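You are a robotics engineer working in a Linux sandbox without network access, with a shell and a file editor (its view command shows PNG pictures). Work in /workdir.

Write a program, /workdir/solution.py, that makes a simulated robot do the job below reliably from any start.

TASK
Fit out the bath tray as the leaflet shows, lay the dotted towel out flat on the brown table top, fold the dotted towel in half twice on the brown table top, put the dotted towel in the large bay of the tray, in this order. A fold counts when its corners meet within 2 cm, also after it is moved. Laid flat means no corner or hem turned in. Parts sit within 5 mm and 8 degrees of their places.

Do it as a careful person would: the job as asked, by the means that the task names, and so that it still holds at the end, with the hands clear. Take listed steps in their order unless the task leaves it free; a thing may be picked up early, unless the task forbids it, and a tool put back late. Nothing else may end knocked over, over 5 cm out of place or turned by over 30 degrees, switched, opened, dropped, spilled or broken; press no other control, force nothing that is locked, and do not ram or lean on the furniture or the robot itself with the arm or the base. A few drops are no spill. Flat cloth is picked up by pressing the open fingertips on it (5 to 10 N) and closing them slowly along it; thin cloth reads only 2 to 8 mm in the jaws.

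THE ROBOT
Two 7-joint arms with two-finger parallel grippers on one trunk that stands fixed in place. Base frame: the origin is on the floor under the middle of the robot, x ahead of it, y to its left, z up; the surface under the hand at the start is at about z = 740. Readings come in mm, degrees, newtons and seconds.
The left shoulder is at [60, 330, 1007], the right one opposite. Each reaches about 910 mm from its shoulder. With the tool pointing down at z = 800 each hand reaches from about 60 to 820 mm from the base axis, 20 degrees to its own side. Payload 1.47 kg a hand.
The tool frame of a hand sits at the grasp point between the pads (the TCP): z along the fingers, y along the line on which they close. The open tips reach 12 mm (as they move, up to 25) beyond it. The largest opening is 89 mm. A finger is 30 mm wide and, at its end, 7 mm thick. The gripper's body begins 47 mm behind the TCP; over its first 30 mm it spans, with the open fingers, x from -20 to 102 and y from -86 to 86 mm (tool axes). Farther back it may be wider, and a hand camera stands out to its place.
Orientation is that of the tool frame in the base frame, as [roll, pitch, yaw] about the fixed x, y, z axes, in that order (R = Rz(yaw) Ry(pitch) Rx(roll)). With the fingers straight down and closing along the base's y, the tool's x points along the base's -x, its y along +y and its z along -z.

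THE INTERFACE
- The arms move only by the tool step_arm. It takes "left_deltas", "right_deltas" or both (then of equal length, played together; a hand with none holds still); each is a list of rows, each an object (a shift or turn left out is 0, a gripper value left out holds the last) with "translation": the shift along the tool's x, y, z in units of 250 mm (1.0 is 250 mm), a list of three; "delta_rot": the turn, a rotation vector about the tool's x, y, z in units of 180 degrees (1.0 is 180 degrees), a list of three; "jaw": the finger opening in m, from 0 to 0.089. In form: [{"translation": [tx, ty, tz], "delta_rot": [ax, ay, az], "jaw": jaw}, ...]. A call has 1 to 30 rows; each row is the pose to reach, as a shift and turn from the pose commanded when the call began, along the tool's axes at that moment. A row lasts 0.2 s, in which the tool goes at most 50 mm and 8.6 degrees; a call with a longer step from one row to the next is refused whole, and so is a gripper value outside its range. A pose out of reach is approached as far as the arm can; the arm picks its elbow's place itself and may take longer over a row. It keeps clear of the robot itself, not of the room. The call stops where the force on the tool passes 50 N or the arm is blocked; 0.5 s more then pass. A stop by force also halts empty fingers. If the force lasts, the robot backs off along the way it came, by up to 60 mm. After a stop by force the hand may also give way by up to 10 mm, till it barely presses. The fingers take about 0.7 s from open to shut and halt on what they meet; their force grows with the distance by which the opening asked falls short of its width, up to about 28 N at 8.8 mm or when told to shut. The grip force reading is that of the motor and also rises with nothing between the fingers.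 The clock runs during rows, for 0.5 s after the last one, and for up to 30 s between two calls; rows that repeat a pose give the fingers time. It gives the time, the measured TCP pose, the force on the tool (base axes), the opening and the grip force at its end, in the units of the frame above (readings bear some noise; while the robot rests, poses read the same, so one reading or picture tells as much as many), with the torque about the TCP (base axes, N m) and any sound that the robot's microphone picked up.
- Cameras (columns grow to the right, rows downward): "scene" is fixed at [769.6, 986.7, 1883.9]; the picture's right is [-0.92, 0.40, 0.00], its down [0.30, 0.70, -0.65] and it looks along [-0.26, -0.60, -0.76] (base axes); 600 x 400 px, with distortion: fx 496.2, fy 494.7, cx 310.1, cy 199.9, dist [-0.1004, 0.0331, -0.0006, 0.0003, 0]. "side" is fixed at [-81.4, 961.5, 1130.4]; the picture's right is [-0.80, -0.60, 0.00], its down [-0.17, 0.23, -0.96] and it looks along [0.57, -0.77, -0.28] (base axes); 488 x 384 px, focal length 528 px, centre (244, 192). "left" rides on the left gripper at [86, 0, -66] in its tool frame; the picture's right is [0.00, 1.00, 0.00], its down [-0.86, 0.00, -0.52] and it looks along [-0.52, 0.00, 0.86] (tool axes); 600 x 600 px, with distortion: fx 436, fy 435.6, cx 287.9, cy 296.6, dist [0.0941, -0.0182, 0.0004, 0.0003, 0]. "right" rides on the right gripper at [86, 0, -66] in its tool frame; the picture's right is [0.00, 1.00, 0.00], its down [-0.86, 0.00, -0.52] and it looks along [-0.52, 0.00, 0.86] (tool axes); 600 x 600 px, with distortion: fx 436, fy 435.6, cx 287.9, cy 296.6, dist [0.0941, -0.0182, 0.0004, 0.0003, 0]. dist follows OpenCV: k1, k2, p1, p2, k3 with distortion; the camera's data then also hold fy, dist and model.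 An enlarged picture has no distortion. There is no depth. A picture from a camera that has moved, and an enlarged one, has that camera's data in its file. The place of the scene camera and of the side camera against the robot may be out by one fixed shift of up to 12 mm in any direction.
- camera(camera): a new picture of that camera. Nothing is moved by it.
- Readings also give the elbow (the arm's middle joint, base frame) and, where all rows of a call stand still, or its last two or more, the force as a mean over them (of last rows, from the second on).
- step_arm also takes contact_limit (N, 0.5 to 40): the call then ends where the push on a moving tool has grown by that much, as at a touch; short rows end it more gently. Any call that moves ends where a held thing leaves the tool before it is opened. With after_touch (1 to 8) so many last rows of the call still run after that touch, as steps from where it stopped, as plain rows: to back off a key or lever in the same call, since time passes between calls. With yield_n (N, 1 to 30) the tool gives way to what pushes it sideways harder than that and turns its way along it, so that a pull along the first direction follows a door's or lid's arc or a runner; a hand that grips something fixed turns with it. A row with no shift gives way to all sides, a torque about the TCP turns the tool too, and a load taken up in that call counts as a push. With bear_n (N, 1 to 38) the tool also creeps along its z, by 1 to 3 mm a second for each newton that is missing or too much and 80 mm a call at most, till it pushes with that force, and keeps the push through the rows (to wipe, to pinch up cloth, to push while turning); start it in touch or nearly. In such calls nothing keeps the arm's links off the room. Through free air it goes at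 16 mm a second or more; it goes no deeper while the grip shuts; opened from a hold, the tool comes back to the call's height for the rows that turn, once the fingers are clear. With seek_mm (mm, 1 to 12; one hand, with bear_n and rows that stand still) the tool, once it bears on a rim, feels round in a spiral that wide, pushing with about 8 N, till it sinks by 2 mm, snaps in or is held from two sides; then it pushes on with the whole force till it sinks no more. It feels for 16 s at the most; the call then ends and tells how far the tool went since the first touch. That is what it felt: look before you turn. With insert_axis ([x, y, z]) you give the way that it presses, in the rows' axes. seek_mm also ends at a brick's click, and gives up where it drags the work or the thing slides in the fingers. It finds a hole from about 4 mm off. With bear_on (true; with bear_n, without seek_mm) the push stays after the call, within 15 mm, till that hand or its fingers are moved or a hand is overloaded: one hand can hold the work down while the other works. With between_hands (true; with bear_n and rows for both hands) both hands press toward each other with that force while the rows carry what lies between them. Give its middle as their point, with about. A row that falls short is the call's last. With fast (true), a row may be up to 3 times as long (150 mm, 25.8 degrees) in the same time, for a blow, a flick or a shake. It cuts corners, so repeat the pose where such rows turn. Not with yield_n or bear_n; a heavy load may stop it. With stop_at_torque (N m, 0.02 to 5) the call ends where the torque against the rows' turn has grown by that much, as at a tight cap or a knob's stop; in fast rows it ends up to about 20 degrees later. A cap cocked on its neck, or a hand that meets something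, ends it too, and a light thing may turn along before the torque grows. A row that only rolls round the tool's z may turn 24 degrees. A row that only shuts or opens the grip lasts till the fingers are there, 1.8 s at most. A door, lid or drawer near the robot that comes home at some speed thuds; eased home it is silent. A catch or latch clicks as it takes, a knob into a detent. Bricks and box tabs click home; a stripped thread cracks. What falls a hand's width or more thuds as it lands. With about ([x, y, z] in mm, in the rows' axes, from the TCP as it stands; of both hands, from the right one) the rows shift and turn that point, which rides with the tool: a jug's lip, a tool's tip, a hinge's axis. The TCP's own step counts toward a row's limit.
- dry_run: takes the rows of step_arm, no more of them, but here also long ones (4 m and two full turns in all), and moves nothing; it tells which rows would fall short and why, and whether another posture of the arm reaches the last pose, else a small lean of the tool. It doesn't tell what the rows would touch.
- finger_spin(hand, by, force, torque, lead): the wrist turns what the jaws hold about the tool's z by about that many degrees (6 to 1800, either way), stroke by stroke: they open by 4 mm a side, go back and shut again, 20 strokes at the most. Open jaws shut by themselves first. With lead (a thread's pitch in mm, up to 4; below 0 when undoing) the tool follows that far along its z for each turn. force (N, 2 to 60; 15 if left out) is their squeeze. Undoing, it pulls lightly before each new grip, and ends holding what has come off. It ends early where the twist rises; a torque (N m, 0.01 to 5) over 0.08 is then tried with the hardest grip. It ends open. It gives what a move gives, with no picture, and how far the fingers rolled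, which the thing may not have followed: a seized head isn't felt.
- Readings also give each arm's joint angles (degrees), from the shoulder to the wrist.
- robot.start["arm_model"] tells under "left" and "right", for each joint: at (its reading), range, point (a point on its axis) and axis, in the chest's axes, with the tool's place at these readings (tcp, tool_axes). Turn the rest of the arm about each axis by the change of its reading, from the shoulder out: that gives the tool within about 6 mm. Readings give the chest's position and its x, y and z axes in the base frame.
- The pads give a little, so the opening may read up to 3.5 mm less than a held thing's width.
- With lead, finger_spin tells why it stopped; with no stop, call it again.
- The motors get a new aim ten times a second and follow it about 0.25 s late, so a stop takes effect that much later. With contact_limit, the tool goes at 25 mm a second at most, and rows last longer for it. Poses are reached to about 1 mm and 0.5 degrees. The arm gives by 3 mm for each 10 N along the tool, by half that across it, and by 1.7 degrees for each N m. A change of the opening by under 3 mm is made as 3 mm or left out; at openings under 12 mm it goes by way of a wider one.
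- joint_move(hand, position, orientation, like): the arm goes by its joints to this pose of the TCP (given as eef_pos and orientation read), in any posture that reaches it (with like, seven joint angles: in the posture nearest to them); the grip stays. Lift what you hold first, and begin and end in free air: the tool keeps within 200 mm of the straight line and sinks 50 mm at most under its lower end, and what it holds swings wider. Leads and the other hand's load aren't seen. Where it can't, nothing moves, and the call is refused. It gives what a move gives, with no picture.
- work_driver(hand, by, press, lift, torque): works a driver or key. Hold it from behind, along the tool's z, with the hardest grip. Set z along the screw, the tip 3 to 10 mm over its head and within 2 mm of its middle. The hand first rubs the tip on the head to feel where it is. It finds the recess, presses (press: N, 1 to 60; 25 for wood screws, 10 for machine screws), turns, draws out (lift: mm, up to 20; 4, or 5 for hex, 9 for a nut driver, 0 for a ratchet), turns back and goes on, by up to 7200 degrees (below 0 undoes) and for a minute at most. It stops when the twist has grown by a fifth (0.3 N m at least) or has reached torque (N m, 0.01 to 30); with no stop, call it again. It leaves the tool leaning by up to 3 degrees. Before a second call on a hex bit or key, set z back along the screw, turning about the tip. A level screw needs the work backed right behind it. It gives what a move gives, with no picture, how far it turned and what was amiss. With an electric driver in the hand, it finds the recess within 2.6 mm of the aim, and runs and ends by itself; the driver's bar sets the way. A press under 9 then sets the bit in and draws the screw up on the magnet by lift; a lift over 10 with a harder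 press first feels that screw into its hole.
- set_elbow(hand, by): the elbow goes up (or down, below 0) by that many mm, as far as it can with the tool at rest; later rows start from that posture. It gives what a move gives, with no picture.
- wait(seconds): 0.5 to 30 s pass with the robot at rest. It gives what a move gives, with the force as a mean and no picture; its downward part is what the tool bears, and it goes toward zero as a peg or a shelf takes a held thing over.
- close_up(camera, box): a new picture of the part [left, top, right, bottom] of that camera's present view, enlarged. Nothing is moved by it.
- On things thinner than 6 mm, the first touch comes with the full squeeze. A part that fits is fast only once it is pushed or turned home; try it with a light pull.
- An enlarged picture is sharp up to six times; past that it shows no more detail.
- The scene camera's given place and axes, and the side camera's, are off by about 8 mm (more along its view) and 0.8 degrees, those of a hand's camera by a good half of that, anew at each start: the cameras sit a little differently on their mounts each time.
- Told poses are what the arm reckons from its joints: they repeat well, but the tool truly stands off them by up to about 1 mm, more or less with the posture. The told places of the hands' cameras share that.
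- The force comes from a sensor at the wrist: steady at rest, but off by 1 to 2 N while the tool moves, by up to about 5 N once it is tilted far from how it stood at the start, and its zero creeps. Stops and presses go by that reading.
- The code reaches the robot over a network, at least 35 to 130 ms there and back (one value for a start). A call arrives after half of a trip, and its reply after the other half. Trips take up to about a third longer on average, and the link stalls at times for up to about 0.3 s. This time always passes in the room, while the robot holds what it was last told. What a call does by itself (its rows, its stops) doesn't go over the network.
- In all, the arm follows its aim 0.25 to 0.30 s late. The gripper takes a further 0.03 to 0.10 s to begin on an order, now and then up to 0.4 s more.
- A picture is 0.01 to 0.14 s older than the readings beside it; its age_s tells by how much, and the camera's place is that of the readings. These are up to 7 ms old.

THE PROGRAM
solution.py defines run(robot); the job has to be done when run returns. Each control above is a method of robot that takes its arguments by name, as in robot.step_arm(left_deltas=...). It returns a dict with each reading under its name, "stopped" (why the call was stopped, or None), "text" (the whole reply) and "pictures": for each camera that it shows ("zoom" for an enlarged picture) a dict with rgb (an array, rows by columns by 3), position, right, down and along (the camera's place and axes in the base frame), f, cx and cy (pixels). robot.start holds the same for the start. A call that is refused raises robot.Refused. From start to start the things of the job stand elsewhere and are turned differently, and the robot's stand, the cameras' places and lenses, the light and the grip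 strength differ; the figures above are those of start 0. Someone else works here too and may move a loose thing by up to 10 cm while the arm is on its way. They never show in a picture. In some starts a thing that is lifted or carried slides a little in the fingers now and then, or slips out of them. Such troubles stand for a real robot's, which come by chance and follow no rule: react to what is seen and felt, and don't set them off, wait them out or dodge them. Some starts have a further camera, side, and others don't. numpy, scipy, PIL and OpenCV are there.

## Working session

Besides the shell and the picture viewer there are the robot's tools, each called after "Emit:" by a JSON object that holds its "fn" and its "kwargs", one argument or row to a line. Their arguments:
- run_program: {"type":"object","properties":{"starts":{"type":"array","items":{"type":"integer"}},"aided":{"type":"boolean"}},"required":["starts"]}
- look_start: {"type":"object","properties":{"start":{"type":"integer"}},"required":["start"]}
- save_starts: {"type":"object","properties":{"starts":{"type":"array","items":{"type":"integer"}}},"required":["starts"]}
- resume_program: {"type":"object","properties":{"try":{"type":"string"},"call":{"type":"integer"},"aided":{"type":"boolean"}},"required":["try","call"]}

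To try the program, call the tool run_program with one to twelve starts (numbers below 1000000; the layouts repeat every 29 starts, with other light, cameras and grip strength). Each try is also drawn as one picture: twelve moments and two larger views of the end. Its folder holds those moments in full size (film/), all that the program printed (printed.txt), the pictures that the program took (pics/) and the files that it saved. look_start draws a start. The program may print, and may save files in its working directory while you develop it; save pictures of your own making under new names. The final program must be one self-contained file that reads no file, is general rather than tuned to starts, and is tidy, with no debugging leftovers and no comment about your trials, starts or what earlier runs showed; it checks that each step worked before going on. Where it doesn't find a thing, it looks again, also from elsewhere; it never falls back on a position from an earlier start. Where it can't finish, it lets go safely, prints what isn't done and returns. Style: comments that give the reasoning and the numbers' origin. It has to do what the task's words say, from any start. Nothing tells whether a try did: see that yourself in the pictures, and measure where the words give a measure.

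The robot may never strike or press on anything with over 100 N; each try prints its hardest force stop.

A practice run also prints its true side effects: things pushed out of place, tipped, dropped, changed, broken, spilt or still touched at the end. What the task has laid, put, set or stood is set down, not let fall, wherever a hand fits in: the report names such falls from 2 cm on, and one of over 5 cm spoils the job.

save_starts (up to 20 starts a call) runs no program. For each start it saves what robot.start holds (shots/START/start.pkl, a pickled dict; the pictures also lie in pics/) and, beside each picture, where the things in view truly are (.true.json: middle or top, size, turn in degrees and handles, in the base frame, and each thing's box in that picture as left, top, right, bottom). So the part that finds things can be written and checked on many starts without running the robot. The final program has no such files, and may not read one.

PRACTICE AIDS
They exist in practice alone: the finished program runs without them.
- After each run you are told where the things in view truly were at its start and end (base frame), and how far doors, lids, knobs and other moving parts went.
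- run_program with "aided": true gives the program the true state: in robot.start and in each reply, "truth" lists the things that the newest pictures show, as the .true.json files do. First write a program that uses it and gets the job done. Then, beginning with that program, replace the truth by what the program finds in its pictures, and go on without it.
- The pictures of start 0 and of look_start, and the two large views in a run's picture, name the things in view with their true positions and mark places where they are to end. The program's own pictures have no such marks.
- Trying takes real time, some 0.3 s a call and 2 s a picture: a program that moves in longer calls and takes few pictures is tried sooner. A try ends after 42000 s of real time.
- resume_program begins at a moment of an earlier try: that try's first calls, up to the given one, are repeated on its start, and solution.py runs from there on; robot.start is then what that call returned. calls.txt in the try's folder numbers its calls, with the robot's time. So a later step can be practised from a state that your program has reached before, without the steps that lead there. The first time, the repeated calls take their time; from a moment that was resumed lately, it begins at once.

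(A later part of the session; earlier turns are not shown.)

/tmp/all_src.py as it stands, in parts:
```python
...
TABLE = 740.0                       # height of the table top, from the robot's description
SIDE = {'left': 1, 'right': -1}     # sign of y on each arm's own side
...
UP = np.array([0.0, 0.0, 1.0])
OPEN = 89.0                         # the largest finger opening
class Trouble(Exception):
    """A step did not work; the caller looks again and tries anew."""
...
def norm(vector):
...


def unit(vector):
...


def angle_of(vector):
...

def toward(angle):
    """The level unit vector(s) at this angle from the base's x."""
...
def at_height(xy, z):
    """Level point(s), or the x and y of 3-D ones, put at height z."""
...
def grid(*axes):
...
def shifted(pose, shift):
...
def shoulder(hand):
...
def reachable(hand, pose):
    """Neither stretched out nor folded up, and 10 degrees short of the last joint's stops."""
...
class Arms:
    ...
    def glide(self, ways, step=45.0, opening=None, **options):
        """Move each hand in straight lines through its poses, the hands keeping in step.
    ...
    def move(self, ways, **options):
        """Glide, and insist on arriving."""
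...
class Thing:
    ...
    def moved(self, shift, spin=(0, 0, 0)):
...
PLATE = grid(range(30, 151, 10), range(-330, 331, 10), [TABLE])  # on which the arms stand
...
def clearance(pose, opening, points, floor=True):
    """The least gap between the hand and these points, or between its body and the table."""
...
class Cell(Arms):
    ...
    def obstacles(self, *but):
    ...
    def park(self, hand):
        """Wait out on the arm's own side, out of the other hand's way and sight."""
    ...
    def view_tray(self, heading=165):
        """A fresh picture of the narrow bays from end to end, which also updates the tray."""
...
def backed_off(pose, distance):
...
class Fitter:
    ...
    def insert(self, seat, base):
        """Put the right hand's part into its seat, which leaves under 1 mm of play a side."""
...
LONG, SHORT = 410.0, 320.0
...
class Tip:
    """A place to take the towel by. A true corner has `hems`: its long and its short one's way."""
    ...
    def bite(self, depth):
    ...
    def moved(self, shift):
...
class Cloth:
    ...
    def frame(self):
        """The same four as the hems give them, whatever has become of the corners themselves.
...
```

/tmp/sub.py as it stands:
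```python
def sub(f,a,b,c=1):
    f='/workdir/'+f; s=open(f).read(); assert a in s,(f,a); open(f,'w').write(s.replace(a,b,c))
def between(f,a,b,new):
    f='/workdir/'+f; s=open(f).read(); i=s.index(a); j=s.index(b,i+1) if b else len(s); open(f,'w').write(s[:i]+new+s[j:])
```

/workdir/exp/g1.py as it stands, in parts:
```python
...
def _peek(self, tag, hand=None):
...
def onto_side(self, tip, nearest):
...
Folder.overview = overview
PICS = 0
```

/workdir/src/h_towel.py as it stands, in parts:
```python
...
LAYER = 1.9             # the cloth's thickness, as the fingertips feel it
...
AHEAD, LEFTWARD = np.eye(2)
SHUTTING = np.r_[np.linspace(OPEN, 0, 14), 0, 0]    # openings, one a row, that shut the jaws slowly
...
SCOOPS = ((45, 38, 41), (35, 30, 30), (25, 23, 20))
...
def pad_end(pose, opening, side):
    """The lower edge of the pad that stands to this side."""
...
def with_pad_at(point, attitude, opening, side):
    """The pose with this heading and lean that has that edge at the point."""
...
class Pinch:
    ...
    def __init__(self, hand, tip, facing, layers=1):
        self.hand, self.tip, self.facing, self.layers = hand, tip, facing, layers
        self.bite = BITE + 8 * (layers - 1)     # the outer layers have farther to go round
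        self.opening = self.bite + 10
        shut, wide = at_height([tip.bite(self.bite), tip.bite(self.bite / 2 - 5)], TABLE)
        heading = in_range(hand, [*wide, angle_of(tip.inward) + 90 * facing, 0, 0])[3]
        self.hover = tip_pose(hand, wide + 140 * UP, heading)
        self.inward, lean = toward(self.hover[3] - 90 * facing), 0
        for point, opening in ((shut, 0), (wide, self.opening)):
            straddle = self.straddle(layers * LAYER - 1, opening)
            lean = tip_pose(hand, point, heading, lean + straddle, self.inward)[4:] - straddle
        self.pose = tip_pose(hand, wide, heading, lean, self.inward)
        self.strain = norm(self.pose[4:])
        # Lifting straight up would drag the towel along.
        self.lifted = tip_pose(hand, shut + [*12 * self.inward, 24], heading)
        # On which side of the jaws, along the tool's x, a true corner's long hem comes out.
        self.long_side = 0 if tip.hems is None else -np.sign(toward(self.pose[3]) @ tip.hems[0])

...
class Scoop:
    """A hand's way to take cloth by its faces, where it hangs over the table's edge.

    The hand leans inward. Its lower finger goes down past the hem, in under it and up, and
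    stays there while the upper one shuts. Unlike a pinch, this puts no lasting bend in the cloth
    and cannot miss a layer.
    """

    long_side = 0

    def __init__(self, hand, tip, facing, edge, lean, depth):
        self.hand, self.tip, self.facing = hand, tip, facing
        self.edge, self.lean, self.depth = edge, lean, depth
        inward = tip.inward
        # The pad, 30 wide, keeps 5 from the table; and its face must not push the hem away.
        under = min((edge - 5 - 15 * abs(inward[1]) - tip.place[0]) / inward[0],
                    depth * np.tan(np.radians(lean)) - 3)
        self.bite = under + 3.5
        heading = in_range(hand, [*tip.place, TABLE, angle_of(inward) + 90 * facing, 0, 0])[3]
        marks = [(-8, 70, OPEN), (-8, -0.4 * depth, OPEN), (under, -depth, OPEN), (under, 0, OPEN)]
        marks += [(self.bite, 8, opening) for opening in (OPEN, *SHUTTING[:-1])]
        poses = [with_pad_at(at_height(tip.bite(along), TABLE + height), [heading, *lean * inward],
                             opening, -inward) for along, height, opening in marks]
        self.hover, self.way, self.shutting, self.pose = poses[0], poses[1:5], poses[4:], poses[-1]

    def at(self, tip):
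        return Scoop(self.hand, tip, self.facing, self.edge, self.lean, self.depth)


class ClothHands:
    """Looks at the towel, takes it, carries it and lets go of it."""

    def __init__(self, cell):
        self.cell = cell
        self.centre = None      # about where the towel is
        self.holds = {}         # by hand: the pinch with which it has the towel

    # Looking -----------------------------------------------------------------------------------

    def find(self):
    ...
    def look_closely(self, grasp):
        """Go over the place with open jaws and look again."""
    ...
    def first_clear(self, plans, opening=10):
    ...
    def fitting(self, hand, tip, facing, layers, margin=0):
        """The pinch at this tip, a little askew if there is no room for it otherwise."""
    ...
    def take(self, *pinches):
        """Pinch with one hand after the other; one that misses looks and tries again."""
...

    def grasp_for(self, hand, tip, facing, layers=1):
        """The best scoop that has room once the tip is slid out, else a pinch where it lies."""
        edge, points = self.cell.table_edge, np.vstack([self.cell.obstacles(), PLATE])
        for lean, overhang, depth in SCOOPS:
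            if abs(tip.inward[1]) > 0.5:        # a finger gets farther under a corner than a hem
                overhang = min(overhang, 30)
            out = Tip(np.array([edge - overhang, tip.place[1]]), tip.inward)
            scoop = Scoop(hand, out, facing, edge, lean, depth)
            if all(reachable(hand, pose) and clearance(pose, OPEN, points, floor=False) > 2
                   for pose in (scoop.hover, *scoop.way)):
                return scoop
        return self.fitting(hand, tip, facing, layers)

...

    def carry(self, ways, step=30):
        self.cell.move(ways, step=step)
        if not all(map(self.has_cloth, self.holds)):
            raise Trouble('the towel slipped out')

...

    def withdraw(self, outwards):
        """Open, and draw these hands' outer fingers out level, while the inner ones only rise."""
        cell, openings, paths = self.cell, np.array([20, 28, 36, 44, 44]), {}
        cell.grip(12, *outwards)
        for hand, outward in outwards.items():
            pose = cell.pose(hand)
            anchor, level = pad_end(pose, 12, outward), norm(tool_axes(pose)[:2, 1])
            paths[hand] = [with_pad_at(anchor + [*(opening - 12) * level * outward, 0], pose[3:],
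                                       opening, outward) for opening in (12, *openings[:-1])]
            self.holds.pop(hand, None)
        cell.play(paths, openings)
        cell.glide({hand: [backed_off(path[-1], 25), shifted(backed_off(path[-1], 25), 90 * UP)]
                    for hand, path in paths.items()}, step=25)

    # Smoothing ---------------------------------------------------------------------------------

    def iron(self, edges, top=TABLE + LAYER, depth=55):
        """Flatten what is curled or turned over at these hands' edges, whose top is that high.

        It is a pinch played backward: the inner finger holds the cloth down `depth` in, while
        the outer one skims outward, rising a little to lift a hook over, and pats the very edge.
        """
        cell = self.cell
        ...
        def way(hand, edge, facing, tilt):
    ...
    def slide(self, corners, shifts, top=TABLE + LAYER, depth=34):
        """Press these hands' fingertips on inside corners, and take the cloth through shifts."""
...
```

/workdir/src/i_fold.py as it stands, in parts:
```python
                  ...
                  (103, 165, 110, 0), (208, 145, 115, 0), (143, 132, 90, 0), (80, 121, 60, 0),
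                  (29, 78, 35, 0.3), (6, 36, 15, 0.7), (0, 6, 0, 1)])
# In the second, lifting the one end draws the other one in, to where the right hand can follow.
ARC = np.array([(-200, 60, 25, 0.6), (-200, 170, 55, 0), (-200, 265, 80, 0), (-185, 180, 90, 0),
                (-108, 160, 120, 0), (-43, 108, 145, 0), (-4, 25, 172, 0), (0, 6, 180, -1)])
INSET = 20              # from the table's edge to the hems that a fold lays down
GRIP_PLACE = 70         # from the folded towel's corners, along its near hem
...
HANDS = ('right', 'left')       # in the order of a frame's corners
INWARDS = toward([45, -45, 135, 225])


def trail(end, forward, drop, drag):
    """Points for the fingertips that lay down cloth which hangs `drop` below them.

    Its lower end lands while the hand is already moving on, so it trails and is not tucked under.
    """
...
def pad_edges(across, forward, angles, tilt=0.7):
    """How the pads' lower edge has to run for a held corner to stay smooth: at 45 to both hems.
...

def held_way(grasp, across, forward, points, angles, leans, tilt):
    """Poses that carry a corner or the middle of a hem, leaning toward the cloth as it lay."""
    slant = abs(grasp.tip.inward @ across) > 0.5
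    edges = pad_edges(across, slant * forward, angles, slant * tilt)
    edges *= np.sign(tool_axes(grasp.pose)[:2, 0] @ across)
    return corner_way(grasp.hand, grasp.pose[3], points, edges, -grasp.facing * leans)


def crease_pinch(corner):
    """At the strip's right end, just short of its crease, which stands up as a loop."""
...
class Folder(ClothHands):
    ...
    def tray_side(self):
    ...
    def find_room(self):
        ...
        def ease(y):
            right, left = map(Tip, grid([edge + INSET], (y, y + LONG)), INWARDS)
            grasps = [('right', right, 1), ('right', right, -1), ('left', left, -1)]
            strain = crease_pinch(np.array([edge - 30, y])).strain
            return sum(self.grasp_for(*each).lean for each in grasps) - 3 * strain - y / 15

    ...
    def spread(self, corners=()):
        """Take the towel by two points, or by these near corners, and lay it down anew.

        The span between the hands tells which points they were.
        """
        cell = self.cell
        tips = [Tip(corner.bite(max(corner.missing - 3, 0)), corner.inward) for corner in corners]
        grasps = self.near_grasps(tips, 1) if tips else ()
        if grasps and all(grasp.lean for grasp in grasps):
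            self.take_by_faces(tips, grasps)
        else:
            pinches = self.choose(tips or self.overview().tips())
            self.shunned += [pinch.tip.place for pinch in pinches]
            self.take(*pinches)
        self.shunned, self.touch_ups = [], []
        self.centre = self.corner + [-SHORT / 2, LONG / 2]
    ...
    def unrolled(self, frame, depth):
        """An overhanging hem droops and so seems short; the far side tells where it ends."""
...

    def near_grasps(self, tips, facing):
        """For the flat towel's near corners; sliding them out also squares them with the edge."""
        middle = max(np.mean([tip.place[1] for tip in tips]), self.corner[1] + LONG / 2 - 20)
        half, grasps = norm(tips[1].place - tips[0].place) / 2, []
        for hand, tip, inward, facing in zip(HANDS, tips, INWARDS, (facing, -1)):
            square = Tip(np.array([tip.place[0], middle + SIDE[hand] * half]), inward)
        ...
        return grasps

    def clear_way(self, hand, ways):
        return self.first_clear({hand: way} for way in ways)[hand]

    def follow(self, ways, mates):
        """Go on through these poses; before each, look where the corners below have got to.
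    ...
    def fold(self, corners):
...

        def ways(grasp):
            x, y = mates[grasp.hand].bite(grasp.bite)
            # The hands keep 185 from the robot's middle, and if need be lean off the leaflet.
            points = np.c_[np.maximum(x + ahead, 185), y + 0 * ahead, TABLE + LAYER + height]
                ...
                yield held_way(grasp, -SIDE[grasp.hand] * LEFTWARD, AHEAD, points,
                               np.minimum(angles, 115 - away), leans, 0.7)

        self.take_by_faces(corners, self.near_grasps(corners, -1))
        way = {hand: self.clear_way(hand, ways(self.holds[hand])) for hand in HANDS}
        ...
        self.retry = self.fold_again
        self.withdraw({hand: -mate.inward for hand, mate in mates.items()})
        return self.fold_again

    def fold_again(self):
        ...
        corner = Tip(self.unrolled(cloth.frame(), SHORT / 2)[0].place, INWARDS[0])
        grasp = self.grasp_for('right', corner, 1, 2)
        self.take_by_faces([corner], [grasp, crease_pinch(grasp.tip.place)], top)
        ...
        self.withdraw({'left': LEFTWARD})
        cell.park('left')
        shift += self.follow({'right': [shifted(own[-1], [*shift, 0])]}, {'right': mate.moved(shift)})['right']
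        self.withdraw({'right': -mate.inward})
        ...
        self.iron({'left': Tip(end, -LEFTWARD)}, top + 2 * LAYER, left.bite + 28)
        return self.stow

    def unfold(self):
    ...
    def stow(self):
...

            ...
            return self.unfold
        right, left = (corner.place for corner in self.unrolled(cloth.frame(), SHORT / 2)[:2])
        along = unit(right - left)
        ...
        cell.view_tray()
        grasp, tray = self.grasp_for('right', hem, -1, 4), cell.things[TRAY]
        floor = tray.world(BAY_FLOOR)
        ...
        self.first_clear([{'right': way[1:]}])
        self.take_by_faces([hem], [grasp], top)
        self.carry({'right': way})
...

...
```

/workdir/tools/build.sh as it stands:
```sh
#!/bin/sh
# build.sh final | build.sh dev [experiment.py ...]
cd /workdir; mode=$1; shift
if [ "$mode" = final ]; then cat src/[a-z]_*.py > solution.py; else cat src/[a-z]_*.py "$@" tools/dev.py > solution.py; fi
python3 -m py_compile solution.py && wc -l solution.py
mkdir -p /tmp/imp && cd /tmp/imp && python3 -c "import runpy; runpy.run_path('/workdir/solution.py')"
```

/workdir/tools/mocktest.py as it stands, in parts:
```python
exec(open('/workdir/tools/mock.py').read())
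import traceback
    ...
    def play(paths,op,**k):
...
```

View /tmp/v/a.png

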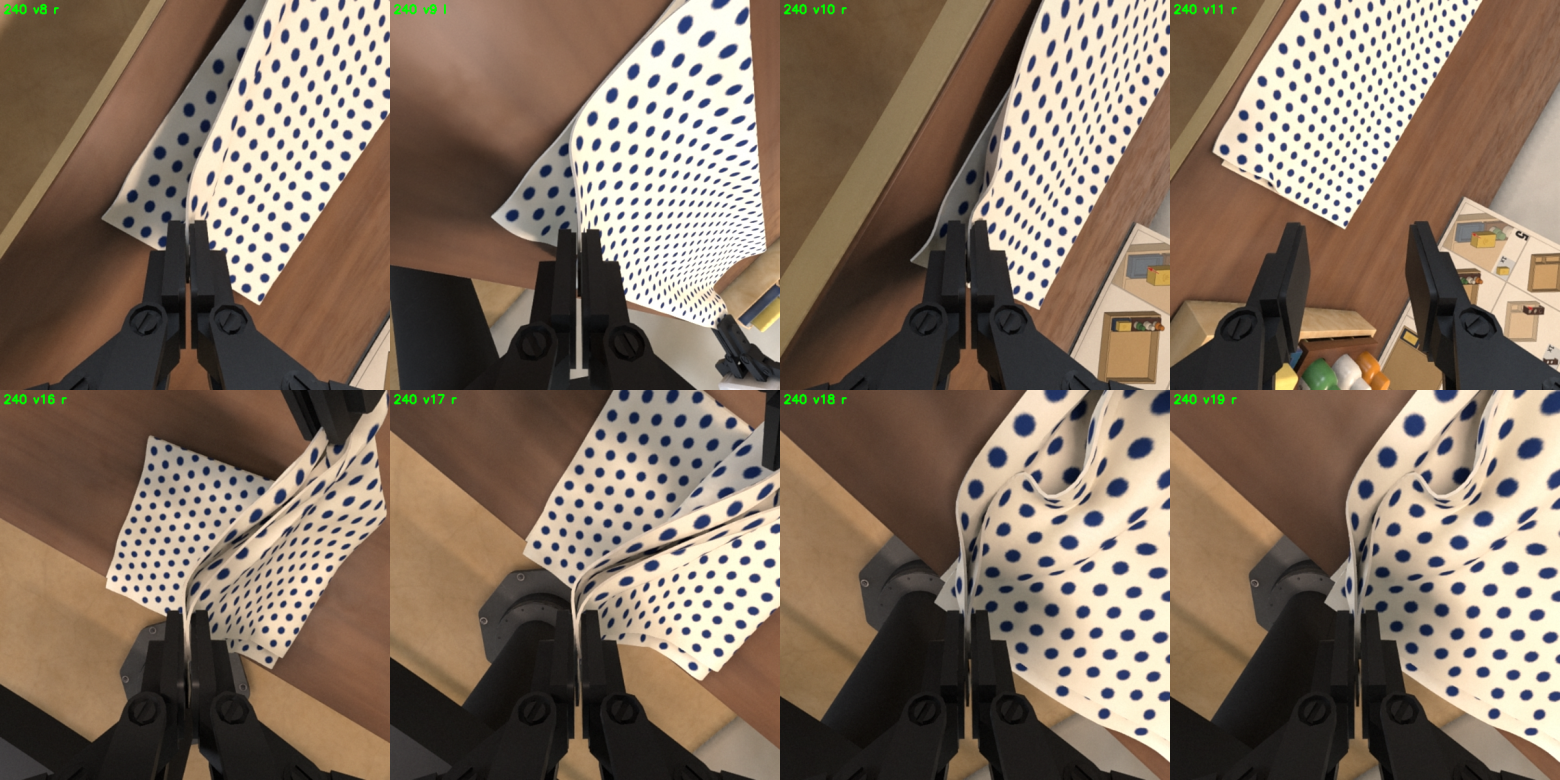

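```bash
cd /workdir
cat > /tmp/e5.py <<'EOF'
import sys; sys.path.insert(0,'/workdir/tools')
from sub import sub, between
f='src/h_towel.py'
between(f,"    def __init__(self, hand, tip, facing, edge, lean, depth):","        self.bite = under + 3.5",'''    def __init__(self, hand, corner, grip, facing, edge, lean, depth):
        self.hand, self.corner, self.facing, self.lean = hand, corner, facing, lean
        self.rest = grip, facing, edge, lean, depth
        self.tip, inward = grip.moved(corner.place), grip.inward
        tip = self.tip
        # The pad, 30 wide, keeps 5 from the table. Its face must not push the hem away, and a
        # side hem droops by 17 across it.
        under = min((edge - 5 - 15 * abs(inward[1]) - tip.place[0]) / max(inward[0], 0.05),
                    (depth - 17 * (inward[0] < 0.5)) * np.tan(np.radians(lean)) - 3)
''')
between(f,"    def at(self, tip):","\n\nclass ClothHands","""    def at(self, corner):
        return Scoop(self.hand, corner, *self.rest)
""")
sub(f,'''    and cannot miss a layer.
''','''    and cannot miss a layer. The grip is a tip on a hem, with its place given from the corner.
''')
between(f,"    def grasp_for(self, hand, tip, facing, layers=1):","    def carry(self, ways",'''    def grasp_for(self, hand, corner, grip, facing, layers=1):
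        """The best scoop that has room once the corner is slid out, else a pinch where it lies."""
        edge, points = self.cell.table_edge, np.vstack([self.cell.obstacles(), PLATE])
        for lean, overhang, depth in SCOOPS:
            overhang = min(overhang, 22 + 8 * layers)       # staggered layers need a deeper bite
            scoop = Scoop(hand, corner.moved([edge - overhang - corner.place[0], 0]), grip, facing,
                          edge, lean, depth)
            if scoop.bite > 9 and all(
                    reachable(hand, pose) and clearance(pose, OPEN, points, floor=False) > 2
                    for pose in (scoop.hover, *scoop.way)):
                return scoop
        return self.fitting(hand, grip.moved(corner.place), facing, layers)

    def take_by_faces(self, corners, grasps, top=TABLE + LAYER):
        """Slide these corners out to where their scoops want them, and take them; pinch the rest."""
        cell, edge = self.cell, self.cell.table_edge
        presses, shifts, scoops = {}, {}, {}
        for corner, grasp in zip(corners, grasps):
            if grasp.lean:
                # The fingers press 17 from the table's edge at the least; the cloth lags by 3.
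                shift = grasp.corner.place - corner.place
                press = edge + 17 - min(shift[0], 0), grasp.tip.bite(40)[1] - shift[1]
                presses[grasp.hand] = Tip(np.array(press), grasp.tip.inward)
                shifts[grasp.hand], scoops[grasp.hand] = [shift + 3 * unit(shift)], grasp
        if scoops:
            self.slide(presses, shifts, top, 0)
            for hand, scoop in scoops.items():
                scoops[hand] = scoop.at(self.look_closely(scoop).onto_side(scoop.corner, edge + 5))
            cell.move({hand: [each.hover, *each.way] for hand, each in scoops.items()}, step=14)
            cell.play({hand: each.shutting for hand, each in scoops.items()}, SHUTTING)
            self.holds.update(scoops)
            if not all(map(self.has_cloth, scoops)):
                raise Trouble('the towel was not caught at the edge of the table')
        self.take(*(grasp for grasp in grasps if not grasp.lean))

''')
between(f,"    def withdraw(self, outwards):","    # Smoothing ----",'''    def withdraw(self, outwards):
        """Open, and draw these hands' outer fingers out level from under the cloth."""
        cell, anchors = self.cell, {}
        for hand, outward in outwards.items():
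            anchors[hand] = pad_end(cell.pose(hand), 0, outward)
            self.holds.pop(hand, None)

        def path(hand, marks):
            return [with_pad_at(anchors[hand] + [*out * outwards[hand], 0], cell.pose(hand)[3:],
                                opening, outwards[hand]) for opening, out in marks]

        cell.play({hand: path(hand, [(0, 0), (12, 0), (12, 0), (24, 0), (24, 0)]) for hand in outwards}, [12, 12, 24, 24, 24])
        self.probe('opened')
        cell.play({hand: path(hand, [(24, 8), (34, 16), (44, 24), (44, 32)]) for hand in outwards}, [34, 44, 44, 44])
        self.probe('out')
        backs = {hand: backed_off(cell.pose(hand), 25) for hand in outwards}
        cell.glide({hand: [back, shifted(back, 90 * UP)] for hand, back in backs.items()}, step=25)

''')
f='src/i_fold.py'
sub(f,"INWARDS = toward([45, -45, 135, 225])\n",'''INWARDS = toward([45, -45, 135, 225])

# Where the hands take a corner for the folds. Leaning along its own forearm would flip the right
# wrist over, and leaning straight back would bring the left one up against its shoulder.
NEAR_GRIPS = Tip(20 * LEFTWARD, AHEAD), Tip(np.zeros(2), INWARDS[1])
SIDE_GRIP = Tip(16 * AHEAD, LEFTWARD)
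''')
sub(f,"(6, 36, 15, 0.7), (0, 6, 0, 1)])","(6, 36, 15, 0.7), (0, 9, 0, 1)])")
sub(f,"(-4, 25, 172, 0), (0, 6, 180, -1)])","(-4, 25, 172, 0), (0, 9, 180, -1)])")
sub(f,"    slant = abs(grasp.tip.inward @ across) > 0.5\n    edges = pad_edges(across, slant * forward, angles, slant * tilt)","    slant = abs(grasp.tip.inward @ across) > 0.5\n    edges = pad_edges(across, slant * forward, angles, slant * 0.7)")
sub(f,"def held_way(grasp, across, forward, points, angles, leans, tilt):","def held_way(grasp, across, forward, points, angles, leans):")
sub(f,"            grasps = [('right', right, 1), ('right', right, -1), ('left', left, -1)]\n","""            grasps = [('right', right, NEAR_GRIPS[0], -1), ('left', left, NEAR_GRIPS[1], -1),
                      ('right', right, SIDE_GRIP, -1, 2)]
""")
sub(f,"        grasps = self.near_grasps(tips, 1) if tips else ()","        grasps = self.near_grasps(tips) if tips else ()")
between(f,"    def near_grasps(self, tips, facing):","    def clear_way(",'''    def near_grasps(self, corners):
        """For the flat towel's near corners; sliding them out also squares them with the edge."""
        right, left = (corner.place for corner in corners)
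        middle, grasps = max((right + left)[1] / 2, self.corner[1] + LONG / 2 - 20), []
        for hand, corner, inward, grip in zip(HANDS, corners, INWARDS, NEAR_GRIPS):
            place = np.array([corner.place[0], middle + SIDE[hand] * norm(left - right) / 2])
            scoop = self.grasp_for(hand, Tip(place, inward), grip, -1)
            near = scoop.lean and norm(scoop.corner.place - corner.place) < 130
            grasps.append(scoop if near else self.fitting(hand, corner, -1, 1))
        return grasps

''')
sub(f,"            x, y = mates[grasp.hand].bite(grasp.bite)\n","            x, y = mates[grasp.hand].place + grasp.jaws\n")
sub(f,"np.minimum(angles, 115 - away), leans, 0.7)","np.minimum(angles, 115 - away), leans)")
sub(f,"self.near_grasps(corners, -1))","self.near_grasps(corners))")
sub(f,"        self.withdraw({hand: -mate.inward for hand, mate in mates.items()})","        self.withdraw({hand: -grasp.tip.inward for hand, grasp in self.holds.items()})")
between(f,"        grasp = self.grasp_for('right', corner, 1, 2)","        return self.stow\n",'''        grasp = self.grasp_for('right', corner, SIDE_GRIP, -1, 2)
        self.take_by_faces([corner], [grasp, crease_pinch(grasp.tip.place - SIDE_GRIP.place)], top)
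        right, left = (self.holds[hand] for hand in HANDS)
        # The nearer the table, the less far the right hand can go across to the left shoulder.
        y = max(min(corner.place[1] + 215, 0.6 * cell.table_edge - 50), self.tray_side() + 230)
        mates = dict(zip(HANDS, map(Tip, grid(cell.table_edge + INSET + np.array([0, SHORT / 2]), [y]), INWARDS[1::2])))
        aside, height, angles, shares = ARC.T
        points = mates['right'].place + SIDE_GRIP.place + np.outer(aside - right.bite, LEFTWARD)
        points[:2] += np.outer((0.5, 0.1), right.tip.bite(right.bite) - points[0])
        points = at_height(points, top + height)
        # The pinch has gathered some 8 mm of the hem between the hands, and holds it farther in.
        ahead = left.tip.place[0] - right.tip.place[0] - 8
        beside = points + np.c_[ahead + 0 * aside, (left.bite - right.bite) * toward(angles) * [1, -1]]
        beside[-2] = beside[-1]
        own = self.clear_way('right', (held_way(right, AHEAD, LEFTWARD, points, angles, lean * shares)
                                       for lean in (45, 35, 25, 15, 0)))
        ways = self.first_clear([{'right': own[:-1], 'left': held_way(
            left, AHEAD, LEFTWARD, beside[:-1], angles[:-1],
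            np.interp(angles[:-1], (90, 145), (0, -30)))}])
        self.carry({hand: way[:-2] for hand, way in ways.items()})
        self.centre = mates['right'].place + [SHORT / 4, -LONG / 4]
        shifts = self.follow({hand: way[-2:] for hand, way in ways.items()}, mates)
        self.retry = self.stow
        self.withdraw({'left': LEFTWARD})
        cell.park('left')
        self.follow({'right': [shifted(own[-1], [*shifts['right'], 0])]},
                    {'right': mates['right'].moved(shifts['right'])})
        self.withdraw({'right': LEFTWARD})
        end = mates['left'].place + shifts['left'] - 25 * AHEAD
        self.iron({'left': Tip(end, -LEFTWARD)}, top + 2 * LAYER, left.bite + 28)
''')
between(f,"        right, left = (corner.place for corner in self.unrolled(cloth.frame(), SHORT / 2)[:2])","        cell.park('left')\n        cell.view_tray()",'''        right, corner = self.unrolled(cloth.frame(), SHORT / 2)[:2]
        along = unit(right.place - corner.place)
        hem = Tip(GRIP_PLACE * along, toward(angle_of(along) + 90))
''')
sub(f,"self.grasp_for('right', hem, -1, 4)","self.grasp_for('right', corner, hem, -1, 4)")
sub(f,"self.take_by_faces([hem], [grasp], top)","self.take_by_faces([corner], [grasp], top)")
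f='src/h_towel.py'
sub(f,"        self.bite = under + 3.5\n","        self.bite = under + 3.5\n        self.jaws = grip.bite(self.bite)        # where they leave the cloth, from the corner\n")
sub(f,"        self.opening = self.bite + 10\n","        self.opening, self.jaws = self.bite + 10, self.bite * tip.inward\n")
sub(f,"    # Smoothing ----","    def probe(self, tag):\n        pass\n\n    # Smoothing ----")
sub('exp/g1.py',"PICS = 0","Folder.probe = lambda self, tag: _peek(self, tag)\nPICS = 0")
EOF
python3 /tmp/e5.py; sh tools/build.sh dev; python3 tools/mocktest.py 0 1 4 9 10 16 2>&1 | cut -c1-220
```

```text
2778 solution.py
## 0 (295.0, -107.0) [630.  33.] [ 15. 140.] cpu 0.5 [45, 45]w [44, 44] [45, 0]
   FAIL fold2 ['tbf', 'take_by_faces', 'onto_side'] the towel has moved[0] sim 154 cpu 9
## 1 (345.0, -157.0) [683.   3.] [ 18. 160.] cpu 0.4 [45, 45]w [44, 44] [45, 0]
   FAIL fold2 ['tbf', 'take_by_faces', 'onto_side'] the towel has moved[25] sim 167 cpu 9
## 4 (395.0, -257.0) [721. -57.] [  6. 200.] cpu 0.4 [45, 45]w [44, 44] [45, 0]
   FAIL fold2 ['tbf', 'take_by_faces', 'onto_side'] the towel has moved[35] sim 171 cpu 9
## 9 (395.0, -157.0) [718. -57.] [  3. 100.] cpu 0.4 [45, 45]w [44, 44] [45, 0]
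   FAIL fold2 ['tbf', 'take_by_faces', 'onto_side'] the towel has moved[35] sim 165 cpu 9
## 10 (245.0, -257.0) [571.  63.] [  6. 320.] cpu 0.4 [35, 45]w [44, 44] [45, 0]
   FAIL fold2 ['tbf', 'take_by_faces', 'onto_side'] the towel has moved[0] sim 161 cpu 9
## 16 (245.0, -157.0) [565.  63.] [  0. 220.] cpu 0.4 [35, 45]w [44, 44] [45, 0]
   FAIL fold2 ['tbf', 'take_by_faces', 'onto_side'] the towel has moved[0] sim 158 cpu 9
```

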